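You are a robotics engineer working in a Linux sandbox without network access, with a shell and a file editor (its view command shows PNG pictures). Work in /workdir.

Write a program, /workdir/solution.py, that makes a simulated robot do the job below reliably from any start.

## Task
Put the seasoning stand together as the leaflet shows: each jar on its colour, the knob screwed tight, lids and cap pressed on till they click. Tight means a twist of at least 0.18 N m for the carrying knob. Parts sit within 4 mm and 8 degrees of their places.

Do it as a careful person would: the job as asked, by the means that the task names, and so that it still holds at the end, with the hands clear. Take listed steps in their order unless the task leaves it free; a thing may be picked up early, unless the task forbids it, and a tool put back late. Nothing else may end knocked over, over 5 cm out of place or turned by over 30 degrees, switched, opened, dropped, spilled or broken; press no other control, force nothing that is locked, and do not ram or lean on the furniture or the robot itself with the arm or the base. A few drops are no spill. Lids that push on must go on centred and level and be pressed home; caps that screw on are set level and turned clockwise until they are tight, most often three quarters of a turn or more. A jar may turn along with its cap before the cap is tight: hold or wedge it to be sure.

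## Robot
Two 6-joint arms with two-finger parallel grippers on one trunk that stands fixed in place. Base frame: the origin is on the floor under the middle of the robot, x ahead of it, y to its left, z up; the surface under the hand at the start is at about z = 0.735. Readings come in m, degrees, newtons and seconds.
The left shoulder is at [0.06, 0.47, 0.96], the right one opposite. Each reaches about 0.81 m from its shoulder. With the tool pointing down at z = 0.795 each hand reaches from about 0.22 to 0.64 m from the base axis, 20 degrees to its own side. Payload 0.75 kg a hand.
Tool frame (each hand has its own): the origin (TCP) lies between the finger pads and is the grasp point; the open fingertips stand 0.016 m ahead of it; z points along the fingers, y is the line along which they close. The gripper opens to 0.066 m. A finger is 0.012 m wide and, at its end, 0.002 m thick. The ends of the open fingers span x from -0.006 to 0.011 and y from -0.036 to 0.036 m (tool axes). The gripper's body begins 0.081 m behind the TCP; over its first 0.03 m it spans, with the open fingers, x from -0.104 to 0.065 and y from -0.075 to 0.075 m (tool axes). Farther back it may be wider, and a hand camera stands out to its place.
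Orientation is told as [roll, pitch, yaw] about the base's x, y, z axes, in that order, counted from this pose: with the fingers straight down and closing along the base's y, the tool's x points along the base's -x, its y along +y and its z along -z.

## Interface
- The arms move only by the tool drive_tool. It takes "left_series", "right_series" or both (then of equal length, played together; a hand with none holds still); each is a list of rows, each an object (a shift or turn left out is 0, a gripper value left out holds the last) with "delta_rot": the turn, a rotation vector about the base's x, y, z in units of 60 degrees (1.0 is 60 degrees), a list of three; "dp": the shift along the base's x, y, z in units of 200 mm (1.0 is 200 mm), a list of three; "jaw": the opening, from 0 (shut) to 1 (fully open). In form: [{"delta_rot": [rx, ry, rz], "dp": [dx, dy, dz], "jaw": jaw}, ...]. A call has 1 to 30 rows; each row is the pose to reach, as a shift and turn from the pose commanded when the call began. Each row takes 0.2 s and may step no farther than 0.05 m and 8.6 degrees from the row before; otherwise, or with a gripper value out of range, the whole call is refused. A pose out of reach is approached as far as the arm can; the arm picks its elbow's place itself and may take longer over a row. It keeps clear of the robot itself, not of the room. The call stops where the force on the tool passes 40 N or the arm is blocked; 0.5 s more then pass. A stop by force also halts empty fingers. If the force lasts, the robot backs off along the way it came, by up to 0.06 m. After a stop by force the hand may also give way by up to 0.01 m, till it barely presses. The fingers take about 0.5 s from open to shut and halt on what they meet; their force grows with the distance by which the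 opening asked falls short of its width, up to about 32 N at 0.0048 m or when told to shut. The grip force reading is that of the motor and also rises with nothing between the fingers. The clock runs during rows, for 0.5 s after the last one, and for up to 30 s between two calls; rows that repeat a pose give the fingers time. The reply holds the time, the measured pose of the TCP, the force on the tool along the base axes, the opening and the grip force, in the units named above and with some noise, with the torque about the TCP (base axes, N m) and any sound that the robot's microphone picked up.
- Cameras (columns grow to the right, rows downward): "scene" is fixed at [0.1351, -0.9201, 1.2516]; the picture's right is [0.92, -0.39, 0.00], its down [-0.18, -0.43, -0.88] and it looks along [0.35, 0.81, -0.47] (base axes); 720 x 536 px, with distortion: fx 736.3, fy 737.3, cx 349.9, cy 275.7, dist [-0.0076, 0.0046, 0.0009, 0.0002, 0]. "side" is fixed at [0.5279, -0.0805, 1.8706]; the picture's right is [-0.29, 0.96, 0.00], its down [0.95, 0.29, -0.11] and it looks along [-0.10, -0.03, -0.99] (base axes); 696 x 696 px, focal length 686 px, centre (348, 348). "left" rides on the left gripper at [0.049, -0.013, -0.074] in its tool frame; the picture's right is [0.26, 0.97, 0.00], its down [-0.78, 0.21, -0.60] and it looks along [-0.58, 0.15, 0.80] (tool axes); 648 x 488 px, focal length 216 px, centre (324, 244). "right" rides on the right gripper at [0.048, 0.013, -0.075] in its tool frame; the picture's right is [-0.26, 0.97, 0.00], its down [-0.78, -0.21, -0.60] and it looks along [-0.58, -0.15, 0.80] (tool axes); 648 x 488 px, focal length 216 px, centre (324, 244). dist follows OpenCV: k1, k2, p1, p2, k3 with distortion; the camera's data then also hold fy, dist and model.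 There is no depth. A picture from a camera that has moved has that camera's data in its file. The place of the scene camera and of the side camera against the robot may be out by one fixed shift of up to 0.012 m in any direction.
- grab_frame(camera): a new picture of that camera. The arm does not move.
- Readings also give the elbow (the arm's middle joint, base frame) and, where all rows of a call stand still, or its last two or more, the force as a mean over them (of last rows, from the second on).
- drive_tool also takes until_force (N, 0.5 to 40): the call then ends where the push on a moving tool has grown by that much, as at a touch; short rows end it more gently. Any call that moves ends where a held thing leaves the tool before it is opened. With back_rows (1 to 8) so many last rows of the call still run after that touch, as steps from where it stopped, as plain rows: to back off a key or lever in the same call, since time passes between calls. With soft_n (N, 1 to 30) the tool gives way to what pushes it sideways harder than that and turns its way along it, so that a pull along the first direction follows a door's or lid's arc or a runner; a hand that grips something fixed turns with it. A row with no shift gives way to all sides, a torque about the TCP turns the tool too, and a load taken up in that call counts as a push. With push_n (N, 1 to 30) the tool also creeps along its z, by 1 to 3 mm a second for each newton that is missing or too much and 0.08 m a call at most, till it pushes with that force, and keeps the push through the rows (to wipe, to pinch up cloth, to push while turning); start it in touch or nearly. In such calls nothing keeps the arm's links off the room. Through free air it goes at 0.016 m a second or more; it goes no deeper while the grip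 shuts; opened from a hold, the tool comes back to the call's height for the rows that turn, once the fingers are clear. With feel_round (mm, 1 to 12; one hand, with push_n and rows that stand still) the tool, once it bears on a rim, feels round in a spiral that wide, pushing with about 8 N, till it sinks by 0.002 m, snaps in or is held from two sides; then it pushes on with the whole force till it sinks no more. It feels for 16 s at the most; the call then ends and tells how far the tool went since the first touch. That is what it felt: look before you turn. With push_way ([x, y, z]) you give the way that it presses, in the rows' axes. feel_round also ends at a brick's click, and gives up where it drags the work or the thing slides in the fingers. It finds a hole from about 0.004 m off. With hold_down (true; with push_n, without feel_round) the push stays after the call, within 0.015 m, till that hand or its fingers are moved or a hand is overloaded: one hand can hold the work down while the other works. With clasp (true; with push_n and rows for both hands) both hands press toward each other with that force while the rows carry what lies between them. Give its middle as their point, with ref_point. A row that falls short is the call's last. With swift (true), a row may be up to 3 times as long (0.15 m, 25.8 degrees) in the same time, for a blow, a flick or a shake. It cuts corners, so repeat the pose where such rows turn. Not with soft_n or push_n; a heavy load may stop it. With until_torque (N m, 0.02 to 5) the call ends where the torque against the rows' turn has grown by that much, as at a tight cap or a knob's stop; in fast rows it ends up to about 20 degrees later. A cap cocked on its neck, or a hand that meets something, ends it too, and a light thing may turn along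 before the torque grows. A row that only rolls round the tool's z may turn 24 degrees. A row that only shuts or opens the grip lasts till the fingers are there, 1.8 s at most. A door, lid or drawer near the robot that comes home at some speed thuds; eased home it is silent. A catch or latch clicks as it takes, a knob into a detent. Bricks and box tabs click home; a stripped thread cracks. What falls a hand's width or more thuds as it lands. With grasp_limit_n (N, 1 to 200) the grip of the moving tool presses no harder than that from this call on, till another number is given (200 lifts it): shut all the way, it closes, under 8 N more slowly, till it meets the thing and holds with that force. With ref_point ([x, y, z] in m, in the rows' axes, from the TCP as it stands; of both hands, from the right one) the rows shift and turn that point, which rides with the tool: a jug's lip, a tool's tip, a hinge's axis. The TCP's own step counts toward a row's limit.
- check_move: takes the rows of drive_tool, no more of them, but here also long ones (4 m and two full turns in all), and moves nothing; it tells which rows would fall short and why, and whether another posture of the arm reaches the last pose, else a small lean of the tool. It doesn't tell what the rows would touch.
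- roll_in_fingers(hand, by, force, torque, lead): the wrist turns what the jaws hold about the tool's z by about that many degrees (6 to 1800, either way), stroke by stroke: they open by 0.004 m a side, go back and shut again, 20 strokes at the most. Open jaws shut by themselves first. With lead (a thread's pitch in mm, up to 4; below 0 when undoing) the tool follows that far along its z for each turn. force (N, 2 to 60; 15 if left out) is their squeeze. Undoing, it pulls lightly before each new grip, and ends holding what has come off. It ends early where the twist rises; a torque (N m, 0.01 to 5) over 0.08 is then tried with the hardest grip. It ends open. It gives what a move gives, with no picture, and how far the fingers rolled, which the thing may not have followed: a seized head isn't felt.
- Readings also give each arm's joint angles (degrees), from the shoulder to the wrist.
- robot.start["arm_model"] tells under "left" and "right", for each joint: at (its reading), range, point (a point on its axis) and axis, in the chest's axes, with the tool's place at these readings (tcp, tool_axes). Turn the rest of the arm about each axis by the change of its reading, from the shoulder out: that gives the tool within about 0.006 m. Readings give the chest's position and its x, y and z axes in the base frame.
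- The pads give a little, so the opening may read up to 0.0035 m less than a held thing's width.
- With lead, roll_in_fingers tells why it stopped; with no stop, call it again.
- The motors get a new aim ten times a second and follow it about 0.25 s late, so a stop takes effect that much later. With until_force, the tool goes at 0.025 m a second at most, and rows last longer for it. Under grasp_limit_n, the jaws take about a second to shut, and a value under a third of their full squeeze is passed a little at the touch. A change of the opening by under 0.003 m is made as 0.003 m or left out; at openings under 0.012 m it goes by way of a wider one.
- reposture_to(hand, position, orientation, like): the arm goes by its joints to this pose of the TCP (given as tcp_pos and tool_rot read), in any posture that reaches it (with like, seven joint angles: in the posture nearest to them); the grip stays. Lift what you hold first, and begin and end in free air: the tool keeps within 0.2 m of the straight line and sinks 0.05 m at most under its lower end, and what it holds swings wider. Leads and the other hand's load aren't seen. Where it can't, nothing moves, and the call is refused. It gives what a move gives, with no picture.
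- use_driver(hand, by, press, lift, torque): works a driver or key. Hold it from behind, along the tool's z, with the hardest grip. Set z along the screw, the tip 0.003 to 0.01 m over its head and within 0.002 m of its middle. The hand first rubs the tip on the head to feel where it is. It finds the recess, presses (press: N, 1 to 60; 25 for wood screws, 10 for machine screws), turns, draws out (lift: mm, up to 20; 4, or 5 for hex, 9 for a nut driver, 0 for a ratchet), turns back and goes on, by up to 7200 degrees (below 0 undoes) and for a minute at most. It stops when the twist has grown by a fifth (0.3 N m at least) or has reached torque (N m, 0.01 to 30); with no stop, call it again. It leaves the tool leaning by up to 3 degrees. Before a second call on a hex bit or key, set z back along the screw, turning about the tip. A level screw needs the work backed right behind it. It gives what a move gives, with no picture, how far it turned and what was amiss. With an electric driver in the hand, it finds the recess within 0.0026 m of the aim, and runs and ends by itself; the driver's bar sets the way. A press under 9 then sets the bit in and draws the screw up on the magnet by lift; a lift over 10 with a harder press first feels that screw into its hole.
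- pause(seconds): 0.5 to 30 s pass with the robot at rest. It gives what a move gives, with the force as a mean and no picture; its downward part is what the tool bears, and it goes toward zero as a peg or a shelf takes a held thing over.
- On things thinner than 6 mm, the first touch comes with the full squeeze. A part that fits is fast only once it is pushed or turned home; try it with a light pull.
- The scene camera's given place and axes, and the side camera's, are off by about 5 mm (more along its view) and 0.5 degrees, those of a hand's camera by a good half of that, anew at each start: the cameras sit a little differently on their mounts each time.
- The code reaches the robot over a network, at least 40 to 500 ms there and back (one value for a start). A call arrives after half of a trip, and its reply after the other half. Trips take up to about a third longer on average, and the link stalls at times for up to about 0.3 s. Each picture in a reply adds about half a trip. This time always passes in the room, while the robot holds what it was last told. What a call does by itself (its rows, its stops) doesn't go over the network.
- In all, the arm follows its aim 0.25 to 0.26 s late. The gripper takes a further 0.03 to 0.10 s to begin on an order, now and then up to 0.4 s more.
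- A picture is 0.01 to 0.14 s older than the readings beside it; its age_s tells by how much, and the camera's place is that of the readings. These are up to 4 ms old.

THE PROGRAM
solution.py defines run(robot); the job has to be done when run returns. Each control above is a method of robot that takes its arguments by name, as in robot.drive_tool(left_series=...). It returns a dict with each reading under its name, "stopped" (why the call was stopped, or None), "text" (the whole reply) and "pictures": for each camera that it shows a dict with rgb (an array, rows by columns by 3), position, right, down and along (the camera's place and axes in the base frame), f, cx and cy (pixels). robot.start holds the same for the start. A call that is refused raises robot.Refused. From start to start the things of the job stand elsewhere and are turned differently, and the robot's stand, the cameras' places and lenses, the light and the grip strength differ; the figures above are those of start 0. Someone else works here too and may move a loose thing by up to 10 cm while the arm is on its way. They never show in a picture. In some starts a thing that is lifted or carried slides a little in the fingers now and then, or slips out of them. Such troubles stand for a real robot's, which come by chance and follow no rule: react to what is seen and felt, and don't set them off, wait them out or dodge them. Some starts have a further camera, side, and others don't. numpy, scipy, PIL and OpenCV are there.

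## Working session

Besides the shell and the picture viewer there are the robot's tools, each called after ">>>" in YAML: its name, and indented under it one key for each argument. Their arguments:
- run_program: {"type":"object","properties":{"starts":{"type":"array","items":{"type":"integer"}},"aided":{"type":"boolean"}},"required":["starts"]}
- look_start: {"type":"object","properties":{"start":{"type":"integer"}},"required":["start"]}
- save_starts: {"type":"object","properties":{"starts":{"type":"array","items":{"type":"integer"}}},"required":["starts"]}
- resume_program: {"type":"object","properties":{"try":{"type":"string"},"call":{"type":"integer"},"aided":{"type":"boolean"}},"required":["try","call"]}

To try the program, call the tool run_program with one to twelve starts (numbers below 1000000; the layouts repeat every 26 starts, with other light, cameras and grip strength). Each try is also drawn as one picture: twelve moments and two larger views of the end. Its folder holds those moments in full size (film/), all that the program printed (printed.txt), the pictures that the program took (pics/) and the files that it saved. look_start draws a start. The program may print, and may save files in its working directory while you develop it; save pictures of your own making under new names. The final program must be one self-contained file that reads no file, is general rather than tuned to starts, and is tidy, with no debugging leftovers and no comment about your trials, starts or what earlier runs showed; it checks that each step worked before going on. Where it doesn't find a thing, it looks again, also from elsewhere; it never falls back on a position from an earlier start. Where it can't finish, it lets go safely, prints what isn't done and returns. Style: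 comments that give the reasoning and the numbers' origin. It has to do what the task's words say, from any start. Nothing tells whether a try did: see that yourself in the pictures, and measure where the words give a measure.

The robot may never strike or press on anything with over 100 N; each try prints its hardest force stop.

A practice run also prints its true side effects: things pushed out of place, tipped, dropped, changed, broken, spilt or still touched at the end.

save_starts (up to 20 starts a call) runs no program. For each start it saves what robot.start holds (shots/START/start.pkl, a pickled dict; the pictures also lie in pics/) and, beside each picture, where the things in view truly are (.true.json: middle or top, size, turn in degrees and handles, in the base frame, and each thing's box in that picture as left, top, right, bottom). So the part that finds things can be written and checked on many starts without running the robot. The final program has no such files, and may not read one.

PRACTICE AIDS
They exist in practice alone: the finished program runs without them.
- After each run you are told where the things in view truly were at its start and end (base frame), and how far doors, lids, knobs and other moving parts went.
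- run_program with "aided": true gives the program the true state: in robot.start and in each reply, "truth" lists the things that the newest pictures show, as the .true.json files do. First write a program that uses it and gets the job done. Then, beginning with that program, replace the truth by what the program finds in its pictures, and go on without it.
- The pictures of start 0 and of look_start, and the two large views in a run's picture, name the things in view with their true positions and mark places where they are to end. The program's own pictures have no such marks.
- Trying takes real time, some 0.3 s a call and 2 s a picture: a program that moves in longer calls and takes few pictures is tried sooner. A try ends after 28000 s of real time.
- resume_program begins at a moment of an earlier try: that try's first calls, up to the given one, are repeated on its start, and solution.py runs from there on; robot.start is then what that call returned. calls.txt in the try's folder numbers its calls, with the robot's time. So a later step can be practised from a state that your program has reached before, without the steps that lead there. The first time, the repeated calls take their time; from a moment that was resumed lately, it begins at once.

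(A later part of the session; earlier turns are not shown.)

```bash
cd /workdir && ls && wc -l src/*.py zdev.py && cat src/a_geom.py src/b_parts.py
```

```text
E.pkl
V.pkl
V2.pkl
VS0.pkl
__pycache__
an1.py
an2.py
an3.py
an4.py
an5.py
an6.py
an7.py
ba.py
ba2.py
ba3.py
ba4.py
cal1.py
crop.py
dev.py
e1.py
e2.py
exp.py
f1.py
f2.py
f3.py
kin.py
lib0.py
m1.py
m2.py
mk.sh
mont.py
pics
plot.py
runs
shots
solution.py
src
start0
t1.py
t2.py
v
x1.py
x2.py
zdev.py
  240 src/a_geom.py
  110 src/b_parts.py
  158 src/c_see.py
  160 src/d_arm.py
  135 src/e_world.py
  128 src/f_plan.py
  152 src/g_grip.py
   60 zdev.py
 1143 total
import itertools
from collections import namedtuple

import cv2
import numpy as np
from scipy import ndimage
from scipy.spatial import ConvexHull
from scipy.spatial.transform import Rotation

MM = 0.001
DEG = np.pi / 180
UP = np.array([0.0, 0.0, 1.0])


# ---------------------------------------------------------------- poses (4 x 4 matrices)

def frame(rot=np.eye(3), pos=(0, 0, 0)):
    """A pose, or a stack of poses."""
    pose = np.zeros(np.broadcast_shapes(np.shape(rot)[:-2], np.shape(pos)[:-1]) + (4, 4))
    pose[..., :3, :3], pose[..., :3, 3], pose[..., 3, 3] = rot, pos, 1
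    return pose


def shift(x=0.0, y=0.0, z=0.0):
    return frame(pos=[x, y, z])


def inverse(pose):
    back = np.swapaxes(pose[..., :3, :3], -1, -2)
    return frame(back, -(back @ pose[..., :3, 3:])[..., 0])


def apply(pose, points):
    moved = np.asarray(points) @ np.swapaxes(pose[..., :3, :3], -1, -2)
    return moved + (pose[..., None, :3, 3] if np.ndim(points) > 1 else pose[..., :3, 3])


def unit(v):
    return v / (np.linalg.norm(v, axis=-1, keepdims=True) + 1e-12)


def turn(vector):
    return cv2.Rodrigues(np.asarray(vector, float))[0]


def turn_of(rot):
    return Rotation.from_matrix(rot).as_rotvec()


def spin(angles, i, j):
    rots = np.zeros(np.shape(angles) + (3, 3)) + np.eye(3)
    rots[..., i, i] = rots[..., j, j] = np.cos(angles)
    rots[..., j, i] = np.sin(angles)
    rots[..., i, j] = -np.sin(angles)
    return rots


def rot_y(angles):
    return spin(angles, 2, 0)


def rot_z(angles):
    return spin(angles, 0, 1)


def wrap(a):
    return (a + np.pi) % (2 * np.pi) - np.pi


def angle_between(a, b):
    return np.arctan2(np.linalg.norm(np.cross(a, b)), np.dot(a, b))


def swing(a, b):
    """The shortest rotation that takes direction a to direction b."""
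    return turn(unit(np.cross(a, b) + [1e-9, 0, 0]) * angle_between(a, b))


def nudge(step, pivot):
    """The motion that turns by step[3:] about a pivot and shifts it by step[:3]."""
    rot = turn(step[3:])
    return frame(rot, pivot + step[:3] - rot @ pivot)


def difference(goal, pose):
    """Shift of the origin and rotation vector that take pose to goal."""
    return np.r_[goal[:3, 3] - pose[:3, 3], turn_of(goal[:3, :3] @ pose[:3, :3].T)]


def spread(shifts, turns, axes=np.eye(3)):
    """A 6 x 6 covariance from standard deviations along and about the given axes."""
    root = np.kron(np.eye(2), axes) * np.r_[np.ones(3) * shifts, np.ones(3) * turns]
    return root @ root.T


def carry(old, new):
    """The matrix that takes a small motion told about one pivot to the same motion about another."""
    matrix = np.eye(6)
    matrix[:3, 3:] = np.cross(np.eye(3), new - old).T
    return matrix


# ---------------------------------------------------------------- shapes
# Each shape can tell its edges (for the cameras), which lines of sight it blocks, and how far
# points are from it (for keeping clear). Edges are rows of point and step to the next point.

EDGE_STEP = 1.0 * MM


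def circle(x, y, z, radius):
    count = max(16, int(2 * np.pi * radius / EDGE_STEP))
    a = np.arange(count) * 2 * np.pi / count
    step = 2 * np.pi * radius / count
    return np.c_[x + radius * np.cos(a), y + radius * np.sin(a), z + 0 * a,
                 -step * np.sin(a), step * np.cos(a), 0 * a]


def line(a, b):
    a, b = np.asarray(a, float), np.asarray(b, float)
    count = max(2, int(np.linalg.norm(b - a) / EDGE_STEP))
    return np.c_[a + np.outer(np.arange(count) + 0.5, b - a) / count, np.tile((b - a) / count, (count, 1))]


def z_span(points, ray, low, high):
    """The stretch of each ray (0 at the point, 1 at the eye) that lies between two heights."""
    rise = np.where(np.abs(ray[:, 2]) < 1e-9, 1e-9, ray[:, 2])
    a, b = (low - points[:, 2]) / rise, (high - points[:, 2]) / rise
    return np.maximum(np.minimum(a, b), 0), np.minimum(np.maximum(a, b), 1)


class Lathe:
    """A turned solid, from its profile of (radius, height) in mm, and the rings that show on it."""

    def __init__(self, profile, rings, centre=(0, 0), squash=1.0):
        self.profile = np.array(profile, float) * MM
        self.rings = np.vstack([np.zeros((0, 6))] + [circle(0, 0, z * MM, r * MM) for r, z in rings])
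        self.centre = np.r_[centre, 0] * MM
        self.scale = np.array([squash, 1, 1])
        self.bands = [(a, b) for a, b in zip(self.profile, self.profile[1:]) if b[1] > a[1]]

    def edges(self, eye):
        eye = (eye - self.centre) / self.scale
        found, away, bearing = [self.rings], np.hypot(eye[0], eye[1]), np.arctan2(eye[1], eye[0])
        for (r0, z0), (r1, z1) in self.bands:
            cosine = (r0 + (r1 - r0) * (eye[2] - z0) / (z1 - z0)) / max(away, 1e-6)
            if abs(cosine) < 1:
                for a in bearing + np.arccos(cosine) * np.array([-1, 1]):
                    c, s = np.cos(a), np.sin(a)
                    found.append(line([r0 * c, r0 * s, z0], [r1 * c, r1 * s, z1]))
        return np.vstack(found) * np.tile(self.scale, 2) + np.r_[self.centre, 0, 0, 0]

    def blocks(self, points, eye, skin):
        points = (points - self.centre) / self.scale
        ray = (eye - self.centre) / self.scale - points
        hit = np.zeros(len(points), bool)
        for (r0, z0), (r1, z1) in self.bands:
            t0, t1 = z_span(points, ray, z0 + 0.1 * MM, z1 - 0.1 * MM)
            slope = (r1 - r0) / (z1 - z0)
            radius, growth = r0 + skin + slope * (points[:, 2] - z0), slope * ray[:, 2]
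            a = ray[:, 0] ** 2 + ray[:, 1] ** 2 - growth ** 2
            b = points[:, 0] * ray[:, 0] + points[:, 1] * ray[:, 1] - radius * growth
            c = points[:, 0] ** 2 + points[:, 1] ** 2 - radius ** 2
            for t in (t0, t1, np.clip(-b / np.where(a > 1e-12, a, 1e-12), t0, t1)):
                hit |= (t0 < t1) & (a * t * t + 2 * b * t + c < 0)
        return hit

    def distance(self, points):
        points = points - self.centre
        r, z = np.hypot(points[..., 0], points[..., 1]), points[..., 2]
        best = np.inf
        for (r0, z0), (r1, z1) in self.bands:
            side = r - np.interp(z, [z0, z1], [r0, r1])
            end = np.maximum(z0 - z, z - z1)
            best = np.minimum(best, np.where((side > 0) & (end > 0), np.hypot(side, end), np.maximum(side, end)))
        return best

    def skin(self):
        """Points on the surface."""
        heights = [(r, z) for (r0, z0), (r1, z1) in self.bands
                   for r, z in np.linspace([r0, z0], [r1, z1], 2 + int((z1 - z0) / (12 * MM)))]
        a = np.arange(12) * np.pi / 6
        return np.vstack([np.c_[r * np.cos(a), r * np.sin(a), z + 0 * a] for r, z in heights]) * self.scale + self.centre


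class Slab:
    """A board (lowest and highest corner, mm) with round holes (x, y, radius, height of the floor)."""

    def __init__(self, low, high, holes=(), discs=(), foot=True):
        self.low, self.high = np.array(low, float) * MM, np.array(high, float) * MM
        self.holes = np.array(holes, float).reshape(-1, 4) * MM
        (x0, y0, z0), (x1, y1, z1) = self.low, self.high
        corners = [(x0, y0), (x1, y0), (x1, y1), (x0, y1), (x0, y0)]
        found = [line([*a, z], [*b, z]) for a, b in zip(corners, corners[1:]) for z in (z1, z0)[:1 + foot]]
        found += [circle(x, y, z, r) for x, y, r, floor in self.holes for z in (z1, floor)]
        found += [circle(*np.array([x, y, z, r]) * MM) for x, y, r, z in discs]
        self.lines = np.vstack(found)

    def edges(self, eye):
        return self.lines

    def blocks(self, points, eye, skin):
        ray = eye - points
        ray = np.where(np.abs(ray) < 1e-9, 1e-9, ray)
        grow = np.array([skin, skin, -0.1 * MM])
        a, b = (self.low - grow - points) / ray, (self.high + grow - points) / ray
        t0, t1 = np.maximum(np.minimum(a, b).max(1), 0), np.minimum(np.maximum(a, b).min(1), 1)
        hit = t0 < t1
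        enter, leave = points + t0[:, None] * ray, points + t1[:, None] * ray
        for x, y, r, floor in self.holes:
            hit &= ~((np.hypot(*(enter[:, :2] - [x, y]).T) < r - skin) & (enter[:, 2] > floor - 0.5 * MM)
                     & (np.hypot(*(leave[:, :2] - [x, y]).T) < r - skin))
        return hit

    def distance(self, points):
        beyond = np.maximum(self.low - points, points - self.high)
        best = np.linalg.norm(np.maximum(beyond, 0), axis=-1) + np.minimum(beyond.max(-1), 0)
        for x, y, r, floor in self.holes:
            inside = r - np.hypot(points[..., 0] - x, points[..., 1] - y)
            best = np.maximum(best, np.minimum(inside, points[..., 2] - floor) if floor > self.low[2] else inside)
        return best

    def skin(self):
        return np.vstack([self.lines[::12, :3], self.low, self.high])


class Hull:
    """A convex piece of the gripper, from its corners in mm."""

    def __init__(self, corners):
        self.corners = np.array(corners, float) * MM
        self.faces = np.unique(ConvexHull(self.corners).equations.round(7), axis=0)

    def blocks(self, points, eye, skin):
        outside = points @ self.faces[:, :3].T + self.faces[:, 3] - skin
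        rate = (eye - points) @ self.faces[:, :3].T
        t = -outside / np.where(np.abs(rate) < 1e-12, 1e-12, rate)
        return np.where(rate < 0, t, 0).max(1).clip(0) < np.where(rate >= 0, t, 1).min(1).clip(None, 1)

    def distance(self, points):
        return (points @ self.faces[:, :3].T + self.faces[:, 3]).max(-1)


# ---------------------------------------------------------------- the kit and the gripper
# Sizes are in mm, measured on the parts. A turned part has its origin in the middle of its foot.
# The bench (mat, base and what is fixed to them) has its origin under the stud, on top of the mat.

MAT_TOP, TABLE_TOP = 0.745, 0.735
CORNERS = [(-1, -1), (-1, 1), (1, -1), (1, 1)]
WELLS = {name: (35 * sx, 56 * sy) for name, (sx, sy) in zip(("sugar", "chilli", "pickle", "peanut"), CORNERS)}
SPOON_HOLES = [(35 * sx, 108 * sy) for sx, sy in CORNERS]
POT_HOLE = (-46, 0)
COLLARS = [(-37, 254.7 + 60 * k) for k in (-1, 0, 1, 2)]
RAILS = (112.9, 284.7, 16)
BASE_TOP, FLOOR, PLATE_FOOT, PLATE_TOP, STUD_TOP = 19.5, 10, 49.5, 54.5, 67.2


class Wire:
    """Edges with nothing behind them."""

    def __init__(self, rows):
        self.rows = np.vstack(rows)

    def edges(self, eye):
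        return self.rows

    def blocks(self, points, eye, skin):
        return np.zeros(len(points), bool)


def drum(radius, low, high, bore=0):
    return Lathe([(radius, low), (radius, high)], [(r, z) for r in (radius, bore) if r for z in (low, high)])


class Kind:
    """What a camera sees of a part, what it is to keep clear of, and its height."""

    def __init__(self, seen, solid=None, height=0):
        self.seen, self.solid, self.height = seen, solid or seen, height * MM
        self.skin = np.vstack([shape.skin() for shape in self.solid])
        self.boxes = [(shape.skin().min(0), shape.skin().max(0)) for shape in self.solid]
        self.middle = (self.skin.min(0) + self.skin.max(0)) / 2
        self.reach = np.linalg.norm(self.skin - self.middle, axis=1).max()


MAT = Slab([-86.9, -416.3, -10], [195, 418.7, 0], foot=False)
BASE = Slab([-70, -125, 0], [70, 125, BASE_TOP],
            [(*at, 25.7, FLOOR) for at in WELLS.values()] + [(*at, 6.7, FLOOR) for at in SPOON_HOLES]
            + [(*POT_HOLE, 13.75, FLOOR)], [(*at, 18.9, FLOOR) for at in WELLS.values()])
STUD = Lathe([(3, BASE_TOP), (3, STUD_TOP)], [(3, STUD_TOP)])
FIXED = [MAT, BASE, STUD] + [Lathe([(12, 0), (12, 15.5)], [(12, 0), (12, 15.5)], at) for at in COLLARS]
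BENCH = Kind(FIXED + [Wire([line([0.195, -0.4, 0.0145], [0.195, 0.4, 0.0145])])],
             FIXED + [Slab([195, -416, -10], [207, 418, 14.5])])
PLATE = Kind([Slab([-70, -125, 0], [70, 125, 5], [(*at, 26.5, 0) for at in WELLS.values()]
                   + [(*at, 7.6, 0) for at in SPOON_HOLES] + [(*POT_HOLE, 14.6, 0), (0, 0, 3.5, 0)])], height=5)
SPACER = Kind([drum(11, 0, 30, 3.5)], height=30)
KNOB = Kind([Lathe([(10.9, 0), (10.9, 18), (7.8, 30), (7.8, 64), (16.8, 69.5), (16.8, 86.2), (14.2, 90)],
                   [(10.9, 0), (10.9, 18), (16.8, 69.5), (16.8, 86.2), (14.2, 90)])], height=90)
# The glass hardly shows, so a jar is measured by its contents.
JAR = Kind([drum(22.5, 4.2, 55)], [drum(25, 0, 70)], height=70)
LID = Kind([Lathe([(28, 0), (28, 9.6), (7.1, 9.6), (7.1, 23), (1, 25)], [(28, 9.6), (7.1, 9.6), (7.1, 23)])], height=25)
POT = Kind([Lathe([(12.75, 0), (12.75, 60.3), (11.35, 60.3), (11.35, 68.5)],
                  [(12.75, 0), (12.75, 60.3), (11.35, 68.5)])], height=70)
CAP = Kind([Lathe([(15, 0), (15, 17), (13, 19)], [(15, 0), (15, 17), (13, 19)])], height=19)
BOWL = Wire([[[-3 * MM, 12.9 * MM * np.cos(a), (86.5 + 17.2 * np.sin(a)) * MM, 0, -MM * np.sin(a), MM * np.cos(a)]
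              for a in np.linspace(-1, np.pi + 1, 80)]])
SPOON = Kind([Lathe([(6, 0), (6, 69)], [(6, 0)]), BOWL],
             [drum(6, 0, 70), Lathe([(6, 70), (13, 80), (13, 93), (6, 104)], [], squash=0.3)], height=104)

# A finger's cross-sections in the tool frame: z, lowest and highest x, and how far its inner and
# outer face lie outside half the opening.
FINGER = np.array([[15.4, -1.5, 8.4, 0, 1.8], [-38.6, -21, 19.3, 5.5, 26.1],
                   [-50, -26, 31, 6.6, 30], [-78, -26, 26, 0, 30]])
# Balls (x, y, z, radius) round the rail, the hand camera, the block opposite it, and the wrist.
BODY = np.array([(x, y, -91, 14) for x in (-10, 10) for y in range(-63, 64, 18)]
                + [(x, y, -84, 15) for x in (32, 50) for y in (-14, 14)]
                + [(x, y, -120, 22) for x in (-87, -62, -35) for y in (-8, 8)]
                + [(0, 0, z, 40) for z in (-128, -160, -200)], float)


def finger_corners(sections, width, side):
    return [(x, side * (width / 2 / MM + y), z) for z, x0, x1, y0, y1 in sections for x in (x0, x1) for y in (y0, y1)]


def finger_hulls(width):
    return [Hull(finger_corners(FINGER[k:k + n], width, side)) for k, n in ((0, 2), (1, 3)) for side in (-1, 1)]


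def finger_edges(width):
    """The sharp edges of both fingers; they show the camera where it sits on the hand."""
    def at(x, z, out=0.0):
        return np.array([x, width / 2 / MM + 0.52 + 0.102 * (10 - z) + out, z]) * MM
    near, far, notch = at(8.4, 15.4), at(-1.5, 15.4), at(2.23, -2.22)
    rows = np.vstack([line(near, far), line(far, at(-26.5, -54)), line(near, at(20, -42)),
                      line(at(8.4, 15.4, 1.74), at(19.3, -38.6, 20.6)), line(notch, at(-17.1, -56.2)),
                      line(notch, at(11.7, -48.8)), line(at(-17.1, -56.2), at(15, -56.2))])
    return Wire([rows, rows * [1, -1, 1, 1, -1, 1]])


def hand_balls(width):
    """Points on the fingers and balls round the rest of the hand (x, y, z, radius in m).

    The farther from the fingertips, the more each is grown: the hand's tilt is less sure than its place.
    """
    heights = np.array([15.4, 12, 8, 4, 0, -5, -11, -18, -25, -32, -39, -50, -62, -75])
    sections = np.array([np.interp(-heights, -FINGER[:, 0], column) for column in FINGER.T]).T
    middles = [(z, (x0 + x1) / 2, (x0 + x1) / 2, y0, y1) for z, x0, x1, y0, y1 in sections]
    points = np.unique([p for side in (-1, 1) for p in finger_corners([*sections, *middles], width, side)], axis=0)
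    balls = np.vstack([np.c_[points, np.zeros(len(points))], BODY])
    balls[:, 3] += 0.03 * (15.4 - balls[:, 2])
    return balls * MM
```

```bash
cd /workdir && cat src/c_see.py src/d_arm.py
```

```text
# ---------------------------------------------------------------- fitting edges

class View:
    """A picture, with the pose of its camera (columns: right, down, along) as far as it is known."""

    def __init__(self, picture):
        rgb = np.ascontiguousarray(picture["rgb"])
        self.f, self.centre = picture["f"], np.array([picture["cx"], picture["cy"]]) - 0.5
        axes = np.array([picture["right"], picture["down"], picture["along"]], float).T
        self.pose = frame(Rotation.from_matrix(axes).as_matrix(), picture["position"])
        self.rgb, self.size = rgb, np.array(rgb.shape[1::-1])
        self.smooth = cv2.GaussianBlur(rgb.astype(np.float32), (0, 0), 0.6)
        self.cov = np.zeros((6, 6))

    @property
    def eye(self):
        return self.pose[:3, 3]

    def project(self, points):
        local = (points - self.eye) @ self.pose[:3, :3]
        return self.f * local[..., :2] / np.maximum(local[..., 2:], 1e-4) + self.centre

    def rays(self, pixels):
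        flat = (np.asarray(pixels, float) - self.centre) / self.f
        return np.concatenate([flat, np.ones_like(flat[..., :1])], -1) @ self.pose[:3, :3].T

    def on_plane(self, pixels, height):
        rays = self.rays(pixels)
        return self.eye + rays * (height - self.eye[2]) / np.minimum(rays[..., 2:], -1e-6)

    def inside(self, pixels, margin=3):
        return np.all((pixels > margin) & (pixels < self.size - 1 - margin), axis=-1)

    def sample(self, image, pixels):
        pixels = pixels.astype(np.float32)
        return cv2.remap(image, pixels[..., 0], pixels[..., 1], cv2.INTER_LINEAR, borderMode=cv2.BORDER_REPLICATE)


def hidden(points, eye, solids, skin):
    """Which points lie behind one of the solids, a list of (shape, pose), each grown by skin."""
    out = np.zeros(len(points), bool)
    for shape, pose in solids:
        back = inverse(pose)
        out |= shape.blocks(apply(back, points), apply(back, eye), skin)
    return out


def visible_edges(view, solids, covers, spacing=3.0, most=700):
    """Points and unit tangents on the edges of solids that the camera sees past the covers."""
    rows = []
    for shape, pose in solids:
        local = shape.edges(apply(inverse(pose), view.eye))
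        rows.append(np.c_[apply(pose, local[:, :3]), local[:, 3:] @ pose[:3, :3].T])
    rows = np.vstack(rows)
    pixels = view.project(rows[:, :3])
    keep = view.inside(pixels)
    rows, pixels = rows[keep], pixels[keep]
    run = np.cumsum(np.linalg.norm(view.project(rows[:, :3] + rows[:, 3:]) - pixels, axis=1))
    if len(rows):
        rows = rows[np.diff(np.floor(run / max(spacing, run[-1] / (2 * most))), prepend=-1) > 0]
    rows = rows[~hidden(rows[:, :3], view.eye, solids, -0.3 * MM)]
    rows = rows[~hidden(rows[:, :3], view.eye, covers, 1.0 * MM)]
    return rows[:, :3], unit(rows[:, 3:])


class Profiles:
    """How strongly the picture shows an edge at each offset across each expected edge point."""
    STEP = 0.5

    def __init__(self, view, points, tangents, pivot, reach):
        self.pixels = view.project(points)
        along = unit(view.project(points + 1e-4 * tangents) - self.pixels)
        self.normals = along[:, ::-1] * [1, -1]
        local = (points - view.eye) @ view.pose[:3, :3]
        pull = np.c_[self.normals, -(self.normals * local[:, :2]).sum(1) / local[:, 2]] * view.f / local[:, 2:]
        pull = pull @ view.pose[:3, :3].T
        self.rates = np.c_[pull, np.cross(points - pivot, pull)]  # pixels across the edge per unit of motion
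        self.offsets = np.arange(-reach - 2, reach + 2.1, self.STEP)
        grid = self.pixels[:, None] + self.offsets[:, None] * self.normals[:, None]
        colour = sum(view.sample(view.smooth, grid + k * along[:, None]) for k in (-1.2, 0, 1.2)) / 3
        slope = ndimage.gaussian_filter1d(colour, 1.4, axis=1, order=1) / self.STEP
        # Contrast is judged against the local brightness, so that edges count alike in light and shade.
        # Its peak is found without that division, which would pull it to the darker side.
        self.size = np.linalg.norm(slope, axis=2)
        level = ndimage.uniform_filter1d(colour.mean(2), 9, axis=1) + 25
        self.strength = 1 - np.exp(-(self.size / level / 0.055) ** 2)
        middle = self.size[:, 1:-1]
        self.peaks = np.pad((middle >= self.size[:, :-2]) & (middle > self.size[:, 2:]), ((0, 0), (1, 1)))
        bend = np.minimum(self.size[:, :-2] - 2 * middle + self.size[:, 2:], -1e-9)
        fine = np.pad(((self.size[:, :-2] - self.size[:, 2:]) / (2 * bend)).clip(-1, 1), ((0, 0), (1, 1)))
        self.places = self.offsets + fine * self.STEP

    def table(self, blur):
        """Closeness to a strong edge for every offset."""
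        ticks = self.peaks * self.strength
        width = int(3 * blur / self.STEP)
        fall = -0.5 * (np.arange(-width, width + 1) * self.STEP / blur) ** 2
        return np.exp(ndimage.grey_dilation(np.log(ticks + 1e-3), structure=fall[None], mode="constant", cval=-7))

    def search(self, mean, cov, scatter, rng, tries=600):
        """The motion that lays most points on edges: random tries, narrowed round the best ones."""
        weight = np.linalg.inv(cov + 1e-14 * np.eye(6))
        base = np.arange(len(self.rates))[:, None] * len(self.offsets)
        best = np.zeros((1, 6))
        for _ in range(7):
            sigma = np.sqrt(np.median(np.einsum("ij,jk,ik->i", self.rates, scatter, self.rates)))
            table = self.table(np.clip(0.35 * sigma, 0.8, 4)).ravel()
            steps = best[rng.integers(len(best), size=tries)]
            steps = np.vstack([best, steps + rng.multivariate_normal(np.zeros(6), scatter, tries, method="eigh")])
            index = ((self.rates @ steps.T - self.offsets[0]) / self.STEP + 0.5).astype(int)
            score = table[base + index.clip(0, len(self.offsets) - 1)].sum(0)
            score -= 0.004 * len(base) * np.einsum("ij,jk,ik->i", steps - mean, weight, steps - mean)
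            best = steps[np.argsort(-score)[:12]]
            scatter = 0.3 * scatter + 0.15 * np.cov(best.T)
            if sigma < 0.8:
                break
        return best[0]

    def solve(self, step, mean, cov):
        """Robust least squares on the nearest edges; gives the motion, the edges' weight and pull, and matches."""
        weight = np.linalg.inv(cov + 1e-14 * np.eye(6))
        rows = np.arange(len(self.rates))
        for width in (1.6, 1.2, 0.9, 0.7, 0.7, 0.7):
            miss = self.places - (self.rates @ step)[:, None]
            liking = self.peaks * self.strength * np.exp(-0.5 * (miss / (1.4 * width)) ** 2)
            pick = liking.argmax(1)
            match = liking[rows, pick]
            # Neighbouring points share their errors, so each counts as if it were good to 1 px only.
            normal, pull = (self.rates.T * match) @ self.rates, self.rates.T @ (match * self.places[rows, pick])
            step = np.linalg.solve(normal + weight, pull + weight @ mean)
        return step, normal, pull - normal @ mean, match


# A fit: the motion, what the edges alone say of it (as a weight and a weighted value), the share of
# the edge points that found an edge, and their number.
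Fit = namedtuple("Fit", "motion weight pull share count")


def fit(view, solids, covers, cov, pivot, rng):
    """The rigid motion (about pivot, with prior cov) that lays the solids' edges on the picture's."""
    motion, wide = np.eye(4), cov
    for lap in range(5):
        points, tangents = visible_edges(view, [(s, motion @ p) for s, p in solids], covers)
        if len(points) < 8:
            return Fit(np.eye(4), np.zeros((6, 6)), np.zeros(6), 0.0, 0)
        here = apply(motion, pivot)
        mean = np.r_[pivot - here, -turn_of(motion[:3, :3])]
        rates = Profiles(view, points, tangents, here, 0).rates
        sigma = np.sqrt(np.percentile(np.einsum("ij,jk,ik->i", rates, wide, rates), 80))
        profiles = Profiles(view, points, tangents, here, np.clip(3 * sigma, 3, 45).round())
        step = profiles.search(mean, cov, wide, rng) if sigma > 1 else np.zeros(6)
        step, weight, pull, match = profiles.solve(step, mean, cov)
        motion, wide = nudge(step, here) @ motion, wide / 16
        if sigma < 1 and np.abs(rates @ step).mean() < 1:
            break
    return Fit(motion, weight, pull, match.mean(), len(match))


# ---------------------------------------------------------------- the arms
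# Link lengths follow from robot.start["arm_model"]. Joint angles are counted alike for both arms:
# the tool's axes are Rz(q1) Ry(q2 + q3) Rz(q4) Ry(q5) Rz(q6).

SHOULDERS = {"left": np.array([0.06, 0.47, 0.96]), "right": np.array([0.06, -0.47, 0.96])}
UPPER_ARM, CRANK, FOREARM, HAND = 0.30594, np.arctan2(0.06, 0.3), 0.3, 0.1997
# Inside the joints' ranges, short of the straight elbow and the straight wrist, where small
# shifts of the tool take large turns of the joints.
LOWEST = np.array([-150, -95, 24, -80, 14, -160]) * DEG
HIGHEST = np.array([150, 66, 165, 80, 121, 160]) * DEG
# A joint that sticks breaks away only for a step of this size; sliding, it lands about this far off.
LEAST_STEP = np.array([0.18, 0.12, 0.2, 0.1, 0.1, 0.15]) * DEG
LANDING = np.array([0.09, 0.15, 0.2, 0.0, 0.0, 0.0]) * DEG
FINGERS_DOWN = np.diag([-1.0, 1, -1])
FULLY_OPEN = 0.066


def links(side, q):
    """The tool's pose, and a point on each joint's axis and its direction; q may be a stack."""
    waist = rot_z(q[..., 0])
    fore = waist @ rot_y(q[..., 1] + q[..., 2])
    rolled = fore @ rot_z(q[..., 3])
    tool = rolled @ rot_y(q[..., 4]) @ rot_z(q[..., 5])
    elbow = SHOULDERS[side] + UPPER_ARM * (waist @ rot_y(q[..., 1] + CRANK))[..., 2]
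    wrist, shoulder = elbow + FOREARM * fore[..., 2], SHOULDERS[side] + 0 * elbow
    return (frame(tool, wrist + HAND * tool[..., 2]), np.stack([shoulder, shoulder, elbow, wrist, wrist, wrist], -2),
            np.stack([waist[..., 2], waist[..., 1], waist[..., 1], fore[..., 2], rolled[..., 1], tool[..., 2]], -2))


def forward(side, q):
    return links(side, q)[0]


def jacobian(side, q):
    tool, points, axes = links(side, q)
    return np.c_[np.cross(axes, tool[:3, 3] - points), axes].T


def backward(side, poses):
    """The joint angles (elbow up) for a pose or a stack of them; the elbow is straight where it is too far."""
    way = poses[..., :3, 3] - HAND * poses[..., :3, 2] - SHOULDERS[side]
    cosine = (((way ** 2).sum(-1) - UPPER_ARM ** 2 - FOREARM ** 2) / (2 * UPPER_ARM * FOREARM)).clip(-1, 1)
    bend, waist = np.arccos(cosine), np.arctan2(way[..., 1], way[..., 0])
    lean = (np.arctan2(np.hypot(way[..., 0], way[..., 1]), way[..., 2])
            - np.arctan2(FOREARM * np.sin(bend), UPPER_ARM + FOREARM * cosine))
    m = np.swapaxes(rot_z(waist) @ rot_y(lean + bend), -1, -2) @ poses[..., :3, :3]
    return np.stack([waist, lean - CRANK, bend + CRANK, np.arctan2(m[..., 1, 2], m[..., 0, 2]),
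                     np.arccos(m[..., 2, 2].clip(-1, 1)), np.arctan2(m[..., 2, 1], -m[..., 2, 0])], -1)


def leeway(q):
    """How far the joint nearest to its limit is from it."""
    return np.minimum(q - LOWEST, HIGHEST - q).min(-1)


def pointing(position, bearing, tilt, roll=0.0):
    """A tool pose with the fingers tilted from straight down toward a bearing."""
    return frame(rot_z(bearing) @ rot_y(np.pi - tilt) @ rot_z(roll), position)


class Arm:
    """One arm: its readings, its aim, and how its true pose differs from the readings."""
    # The errors: joint offsets, joint gains, sag of three joints, a part that changes with the
    # posture, the shoulder's shift and turn, and the tool's shift.
    DOUBT = np.r_[[3.5 * DEG] * 6, [0.012] * 6, [0.7 * DEG] * 3, [0.25 * DEG] * 6, [4 * MM] * 3, [0.4 * DEG] * 3,
                  [2 * MM] * 3]
    LOCAL = slice(15, 21)

    def __init__(self, robot, side):
        self.robot, self.side = robot, side
        self.errors = np.zeros(len(self.DOUBT))
        self.read(robot.start)
        self.aim, self.opening, self.held, self.looked_from = self.q, FULLY_OPEN, None, self.q

    def read(self, reply):
        side = self.side
        rot = Rotation.from_euler("xyz", reply[side + "_tool_rot"], degrees=True).as_matrix() @ FINGERS_DOWN
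        q = np.array(reply[side + "_joint angles"])[[0, 1, 3, 4, 5, 6]] * DEG
        self.q = q * [-1, 1, 1, -1, 1, -1] if side == "left" else q
        self.refine(frame(rot, reply[side + "_tcp_pos"]), 0.06 * DEG)
        self.width, self.force = reply[side + "_gripper_width"], np.array(reply[side + "_wrist_force"])
        self.reply = reply

    def refine(self, pose, turn_doubt):
        """Joint readings are good to 0.05 degrees only; the tool's pose, good to 0.15 mm, sharpens them."""
        rates = jacobian(self.side, self.q) * 0.05 * DEG
        gain = rates.T @ np.linalg.inv(rates @ rates.T + spread(0.15 * MM, turn_doubt))
        self.q = self.q + 0.05 * DEG * gain @ difference(pose, forward(self.side, self.q))

    @staticmethod
    def joint_terms(q):
        """How each of the first 21 errors turns each joint."""
        terms, joints = np.zeros(q.shape + (21,)), np.arange(6)
        terms[..., joints, joints] = terms[..., joints, joints + 15] = 1
        terms[..., joints, joints + 6] = q - [0, 0.4, 1, 0, 1.2, 0]
        terms[..., [1, 2, 4], [12, 13, 14]] = np.sin(np.cumsum(q[..., [1, 2, 4]], -1) + [CRANK, 0, 0])
        return terms

    def true_pose(self, q=None):
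        q = self.q if q is None else q
        return (nudge(self.errors[21:27], SHOULDERS[self.side])
                @ forward(self.side, q + self.joint_terms(q) @ self.errors[:21]) @ shift(*self.errors[27:]))

    def true_rates(self, pivot):
        """How each error shifts and turns the tool, told about a pivot."""
        terms, pose = self.joint_terms(self.q), self.true_pose()
        by_joints = jacobian(self.side, self.q + terms @ self.errors[:21]) @ terms
        return np.c_[carry(pose[:3, 3], pivot) @ by_joints, carry(SHOULDERS[self.side], pivot),
                     np.vstack([pose[:3, :3], np.zeros((3, 3))])]

    def joints_for(self, poses):
        """The readings at which the tool truly has a pose, or each of a stack of poses."""
        q = backward(self.side, inverse(nudge(self.errors[21:27], SHOULDERS[self.side])) @ poses
                     @ shift(*-self.errors[27:]))
        read = q
        for _ in range(3):
            read = q - self.joint_terms(read) @ self.errors[:21]
        return read

    def slack(self, q):
        """How far friction makes each sliding joint trail its aim; at the shoulder it grows with the reach."""
        reach = np.linalg.norm((forward(self.side, q)[:3, 3] - SHOULDERS[self.side])[:2])
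        return np.array([0.26, 0.1 + 1.33 * reach, 0.3, 0.05, 0.05, 0.19]) * DEG

    def drive(self, aims, **options):
        """Send the motors through a list of aims. Gives why the robot stopped, or None."""
        for first in range(0, len(aims), 30):
            part, start = np.array(aims[first:first + 30]), forward(self.side, self.aim)
            steps = [difference(pose, start) for pose in forward(self.side, part)]
            rows = [{"dp": (step[:3] / 0.2).tolist(), "delta_rot": (step[3:] / (60 * DEG)).tolist(),
                     "jaw": float(self.opening / FULLY_OPEN)} for step in steps]
            self.read(self.robot.drive_tool(**{self.side + "_series": rows}, **options))
            if self.reply["stopped"]:
                self.aim = self.q
                return self.reply["stopped"]
            self.aim = part[-1]
        return None

    def follow(self, path, touching=False, **options):
        """Take the joints through a list of postures. Each is aimed ahead by its slack, or not at all if it is to stay."""
        was, turned_at, ways, aims = self.q, self.q, np.zeros(6), []
        for q in path:
            gone = q - turned_at
            fresh = (np.abs(gone) > 0.6 * LEAST_STEP) | (gone * ways > 0)
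            ways, turned_at = np.where(fresh, np.sign(gone), ways), np.where(fresh, q, turned_at)
            aims.append(turned_at + ways * self.slack(q))
        stopped = self.drive(aims, **options)
        if not stopped and not touching:
            # The robot tells no aim, and the arm sags under it: where the joints landed shows what it amounts to.
            slack, moved = self.slack(self.q), (self.q - was) * ways
            trust = np.where(np.abs(moved) > 3 * DEG, 0.9, np.where(moved > 0.12 * DEG, 0.4, 0))
            self.aim = self.aim + trust * (self.q + ways * slack - self.aim)
            self.aim = np.clip(self.aim, self.q - slack - LEAST_STEP, self.q + slack + LEAST_STEP)
        return stopped

    def grip(self, opening, **options):
        self.opening = float(np.clip(opening, 0, FULLY_OPEN))
        return self.drive([self.aim] * 2, **options)
```

```bash
cd /workdir && cat src/e_world.py src/f_plan.py
```

```text
# ---------------------------------------------------------------- what the robot knows

class Thing:
    """A part. Its pose is told in the base frame, or in the tool frame while a hand holds it."""

    def __init__(self, name, kind, slot):
        self.name, self.kind, self.slot = name, kind, slot
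        self.place, self.holder, self.mouths = None, None, ()

    @property
    def pose(self):
        return self.holder.true_pose() @ self.place if self.holder else self.place

    @property
    def middle(self):
        return apply(self.pose, self.kind.middle)

    def seen(self):
        pose = self.pose
        return [(shape, pose) for shape in self.kind.seen]


class World:
    """One Kalman filter over both arms' errors and every part's pose, fed by the hand cameras.

    A part's error is a shift of its middle and a turn, along its own axes.
    """

    def __init__(self, robot):
        self.robot, self.rng = robot, np.random.default_rng(0)
        self.arms = [Arm(robot, side) for side in ("left", "right")]
        self.left, self.right = self.arms
        size = len(Arm.DOUBT)
        self.left.slot, self.right.slot = np.arange(size), np.arange(size) + size
        self.cov, self.things = np.diag(np.tile(Arm.DOUBT ** 2, 2)), []
        self.bench = self.add("bench", BENCH)
        for arm in self.arms:
            self.seat_camera(arm, View(robot.start["pictures"][arm.side]))

    def add(self, name, kind):
        self.things.append(Thing(name, kind, np.arange(6) + len(self.cov)))
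        self.cov = np.pad(self.cov, (0, 6))
        return self.things[-1]

    def known(self):
        return [thing for thing in self.things if thing.place is not None]

    def seat_camera(self, arm, view):
        """The camera sits a few mm off its given place on the hand; the fingers in its picture tell where."""
        view.pose = arm.given_mount = inverse(forward(arm.side, arm.q)) @ view.pose
        fingers = [(finger_edges(arm.width), np.eye(4))]
        for shifts in (3.5 * MM, 1 * MM):
            found = fit(view, fingers, [], spread(shifts, 0.2 * DEG), view.eye, self.rng)
            view.pose = inverse(found.motion) @ view.pose
        arm.mount = view.pose

    def put(self, thing, pose, cov, holder=None):
        """Start afresh with a pose in the base frame and its covariance along the base's axes."""
        thing.holder, thing.place = holder, inverse(holder.true_pose()) @ pose if holder else pose
        self.cov[thing.slot], self.cov[:, thing.slot] = 0, 0
        self.doubt(thing, cov)

    def doubt(self, thing, cov):
        axes = np.kron(np.eye(2), thing.pose[:3, :3])
        self.cov[np.ix_(thing.slot, thing.slot)] += axes.T @ cov @ axes

    def rates(self, thing, pivot):
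        """How the errors shift and turn a part about a pivot."""
        rates = np.zeros((6, len(self.cov)))
        rates[:, thing.slot] = carry(thing.middle, pivot) @ np.kron(np.eye(2), thing.pose[:3, :3])
        if thing.holder:
            rates[:, thing.holder.slot] = thing.holder.true_rates(pivot)
        return rates

    def update(self, rates, weight, pull):
        """Take in a measurement of rates @ errors, given as its weight and its weighted value."""
        link = self.cov @ rates.T
        damp = np.linalg.inv(np.eye(len(weight)) + weight @ rates @ link)
        step = link @ damp @ pull
        self.cov = self.cov - link @ damp @ weight @ link.T
        self.cov = (self.cov + self.cov.T) / 2
        for arm in self.arms:
            arm.errors = arm.errors + step[arm.slot]
        for thing in self.known():
            thing.place = thing.place @ nudge(step[thing.slot], thing.kind.middle)

    def age(self, arm):
        """The part of the joints' errors that goes with the posture fades as the arm moves on."""
        kept = np.exp(-0.5 * (np.linalg.norm(arm.q - arm.looked_from) / (20 * DEG)) ** 2) * 0.99
        local = arm.slot[Arm.LOCAL]
        self.cov[local] *= kept
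        self.cov[:, local] *= kept
        self.cov[local, local] += (1 - kept ** 2) * Arm.DOUBT[Arm.LOCAL] ** 2
        arm.errors[Arm.LOCAL] *= kept
        arm.looked_from = arm.q

    def picture(self, arm):
        view = View(self.robot.grab_frame(camera=arm.side)["pictures"][arm.side])
        arm.refine(view.pose @ inverse(arm.given_mount), 0.02 * DEG)
        self.age(arm)
        view.arm, view.pose = arm, arm.true_pose() @ arm.mount
        view.fingers = [(hull, inverse(arm.mount)) for hull in finger_hulls(arm.width)]
        return view

    def covers(self, view, thing):
        """The camera's own fingers and the other parts, as far as they may stand in front of a part."""
        found = [(hull, view.pose @ pose) for hull, pose in view.fingers]
        way = thing.middle - view.eye
        for other in self.known():
            to = other.middle - view.eye
            aside = np.linalg.norm(to - way * np.clip(to @ way / (way @ way), 0, 1))
            if other is not thing and aside < other.kind.reach + thing.kind.reach:
                found += other.seen()
        return found

    def measure(self, view, thing, least=0.5):
        """Fit a part's edges in a picture and, if at least that share of them is there, take the fit in."""
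        pivot = view.eye if thing is self.bench else thing.middle
        rates = self.rates(thing, pivot)
        rates[:, view.arm.slot] -= view.arm.true_rates(pivot)
        floor = spread(0.15 * MM, 0.08 * DEG if thing.kind in (BENCH, PLATE) else 0.3 * DEG)
        found = fit(view, thing.seen(), self.covers(view, thing), 1.5 * rates @ self.cov @ rates.T + floor, pivot, self.rng)
        if found.share >= least:
            soften = np.linalg.inv(np.eye(6) + found.weight @ floor)
            self.update(rates, soften @ found.weight, soften @ found.pull)
            view.pose = view.arm.true_pose() @ view.arm.mount
        return found

    def look(self, arm, *things):
        """Take a picture, place the camera by the bench, and measure these parts. Gives the picture."""
        view = self.picture(arm)
        view.fits = {thing: self.measure(view, thing) for thing in (self.bench, *things)}
        return view


# ---------------------------------------------------------------- keeping clear and choosing grips

FAR = 30 * MM  # clearances are told up to this
GRIP_POINT = np.array([3, 0, 9]) * MM  # in the tool frame: the middle of the flat ends of the fingers


def distance_to(kind, pose, points):
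    """How far points are from a part."""
    local, found = apply(inverse(pose), points), np.full(len(points), 1.0)
    for shape, (low, high) in zip(kind.solid, kind.boxes):
        near = np.flatnonzero(((local > low - 2 * FAR) & (local < high + 2 * FAR)).all(1))
        if len(near):
            found[near] = np.minimum(found[near], shape.distance(local[near]))
    return found


def clearance(world, poses, balls, skip=()):
    """For each of a stack of poses, how far the balls that ride with it stay from the table and the parts."""
    points = apply(poses, balls[:, :3])
    flat = points.reshape(-1, 3)
    found = flat[:, 2] - TABLE_TOP
    low, high = flat.min(0) - 2 * FAR, flat.max(0) + 2 * FAR
    for thing in world.known():
        middle = thing.middle
        if thing not in skip and np.linalg.norm(middle - middle.clip(low, high)) < thing.kind.reach:
            found = np.minimum(found, distance_to(thing.kind, thing.pose, flat))
    return np.minimum((found.reshape(points.shape[:-1]) - balls[:, 3]).min(-1), FAR)


def load_balls(thing, place):
    points = apply(place, thing.kind.skin)
    return np.c_[points, np.zeros(len(points))]


def timed(side, corners, pace=30 * MM):
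    """Rows along straight stretches between postures, starting and ending gently."""
    fine = np.vstack([np.linspace(a, b, 25)[:-1] for a, b in zip(corners, corners[1:])] + [corners[-1]])
    poses = forward(side, fine)
    turns = Rotation.from_matrix(poses[1:, :3, :3] @ np.swapaxes(poses[:-1, :3, :3], 1, 2)).magnitude()
    # A row may turn by 8.6 degrees; 6.5 leaves room for the lead that friction takes.
    steps = np.maximum(np.linalg.norm(np.diff(poses[:, :3, 3], axis=0), axis=1) / pace, turns / (6.5 * DEG))
    run = np.r_[0, np.cumsum(steps + 1e-9)]
    count = int(np.ceil(run[-1] + 1.2))
    speeds = np.minimum(np.minimum(np.arange(count), np.arange(count)[::-1]) * 0.6 + 0.4, 1)
    marks = np.cumsum(speeds) / speeds.sum() * run[-1]
    return np.array([np.interp(marks, run, joint) for joint in fine.T]).T


def raised(arm, q, height):
    """A posture swung up about the shoulder till the tool is at that height; it never runs out of reach."""
    q = q.copy()
    for _ in range(3):
        position = arm.true_pose(q)[:3, 3]
        swung = max(height - position[2], 0) / np.linalg.norm((position - SHOULDERS[arm.side])[:2])
        q[1] -= swung
        q[4] = min(q[4] + swung * np.cos(q[3]), HIGHEST[4])
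    return q


def route(world, arm, goal):
    """The corners of the lowest way to a posture that keeps the hand and its load clear of everything."""
    balls = hand_balls(max(arm.width, arm.opening))
    if arm.held:
        balls = np.vstack([balls, load_balls(arm.held, arm.held.place)])
    ends = arm.true_pose(np.array([arm.q, goal]))
    tight, options = clearance(world, ends, balls, [arm.held]), []
    for rise in (None, 15, 40, 70, 100, 140, 180):
        corners = [arm.q, goal] if rise is None else [
            arm.q, *(raised(arm, q, ends[:, 2, 3].min() + rise * MM) for q in (arm.q, goal)), goal]
        poses = arm.true_pose(timed(arm.side, corners, 12 * MM))
        # The arm trails its aim by up to 15 mm on the way; near the ends it is slow and may come nearer.
        wanted = np.minimum(20 * MM, (tight + 0.25 * np.linalg.norm(poses[:, None, :3, 3] - ends[:, :3, 3], axis=2)).min(1))
        short = (wanted - clearance(world, poses, balls, [arm.held])).max()
        if short < 1.5 * MM:
            return corners
        options.append((short, rise or 0, corners))
    return min(options, key=lambda option: option[:2])[2]


def travel(world, arm, pose):
    """Go to a true pose through free air."""
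    return arm.follow(timed(arm.side, route(world, arm, arm.joints_for(pose))))


def glide(arm, pose, pace=8 * MM, **options):
    """Go to a true pose in a straight line."""
    start = arm.true_pose()
    step = difference(pose, start)
    count = int(max(np.linalg.norm(step[:3]) / pace, np.linalg.norm(step[3:]) / (4 * DEG))) + 1
    poses = np.array([nudge(step * k / count, start[:3, 3]) @ start for k in range(1, count + 1)])
    return arm.follow(arm.joints_for(poses), **options)


def miss_at(arm, pose, point):
    """How a point of the tool frame, and the tool's axes, are off from where a true pose would have them."""
    now = arm.true_pose()
    return np.r_[apply(pose, point) - apply(now, point), difference(pose, now)[3:]]


def inch(arm, pose, point, within, **options):
    """One small move that brings a point of the tool frame to its place, as near as friction lets it.

    The three big joints move in jumps, so they stay put where the wrist can make up for them.
    """
    scale, now = np.r_[np.ones(3) * within, [1.0 * DEG] * 3], arm.true_pose()
    miss = miss_at(arm, pose, point) / scale
    rates = carry(now[:3, 3], apply(now, point)) @ jacobian(arm.side, arm.q) / scale[:, None]
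    choices = []
    for used in itertools.product((0, 1), repeat=3):
        free = np.r_[used, 1, 1, 1]
        step = np.linalg.lstsq(rates * free, miss, rcond=1e-6)[0] * free
        if (np.abs(step) >= LEAST_STEP * free)[:3].all():
            choices.append((((miss - rates @ step) ** 2).sum() + ((rates * LANDING * free) ** 2).sum(), used, step))
    step = min(choices)[2]
    count = int(max(np.linalg.norm(miss[:3] * scale[:3]) / (6 * MM), np.abs(step).max() / (3 * DEG))) + 1
    return arm.follow([arm.q + step * k / count for k in range(1, count + 1)], **options)


def settle(arm, pose, point=GRIP_POINT, within=1.2 * MM, tries=6, **options):
    """Creep up on a pose till a point of the tool frame is within so much (x, y, z) of its place."""
    for left in range(tries, -1, -1):
        miss = miss_at(arm, pose, point)
        if (np.abs(miss[:3]) < within).all() and np.linalg.norm(miss[3:]) < 1.6 * DEG:
            return True
        if not left or inch(arm, pose, point, within, **options):
            return False
```

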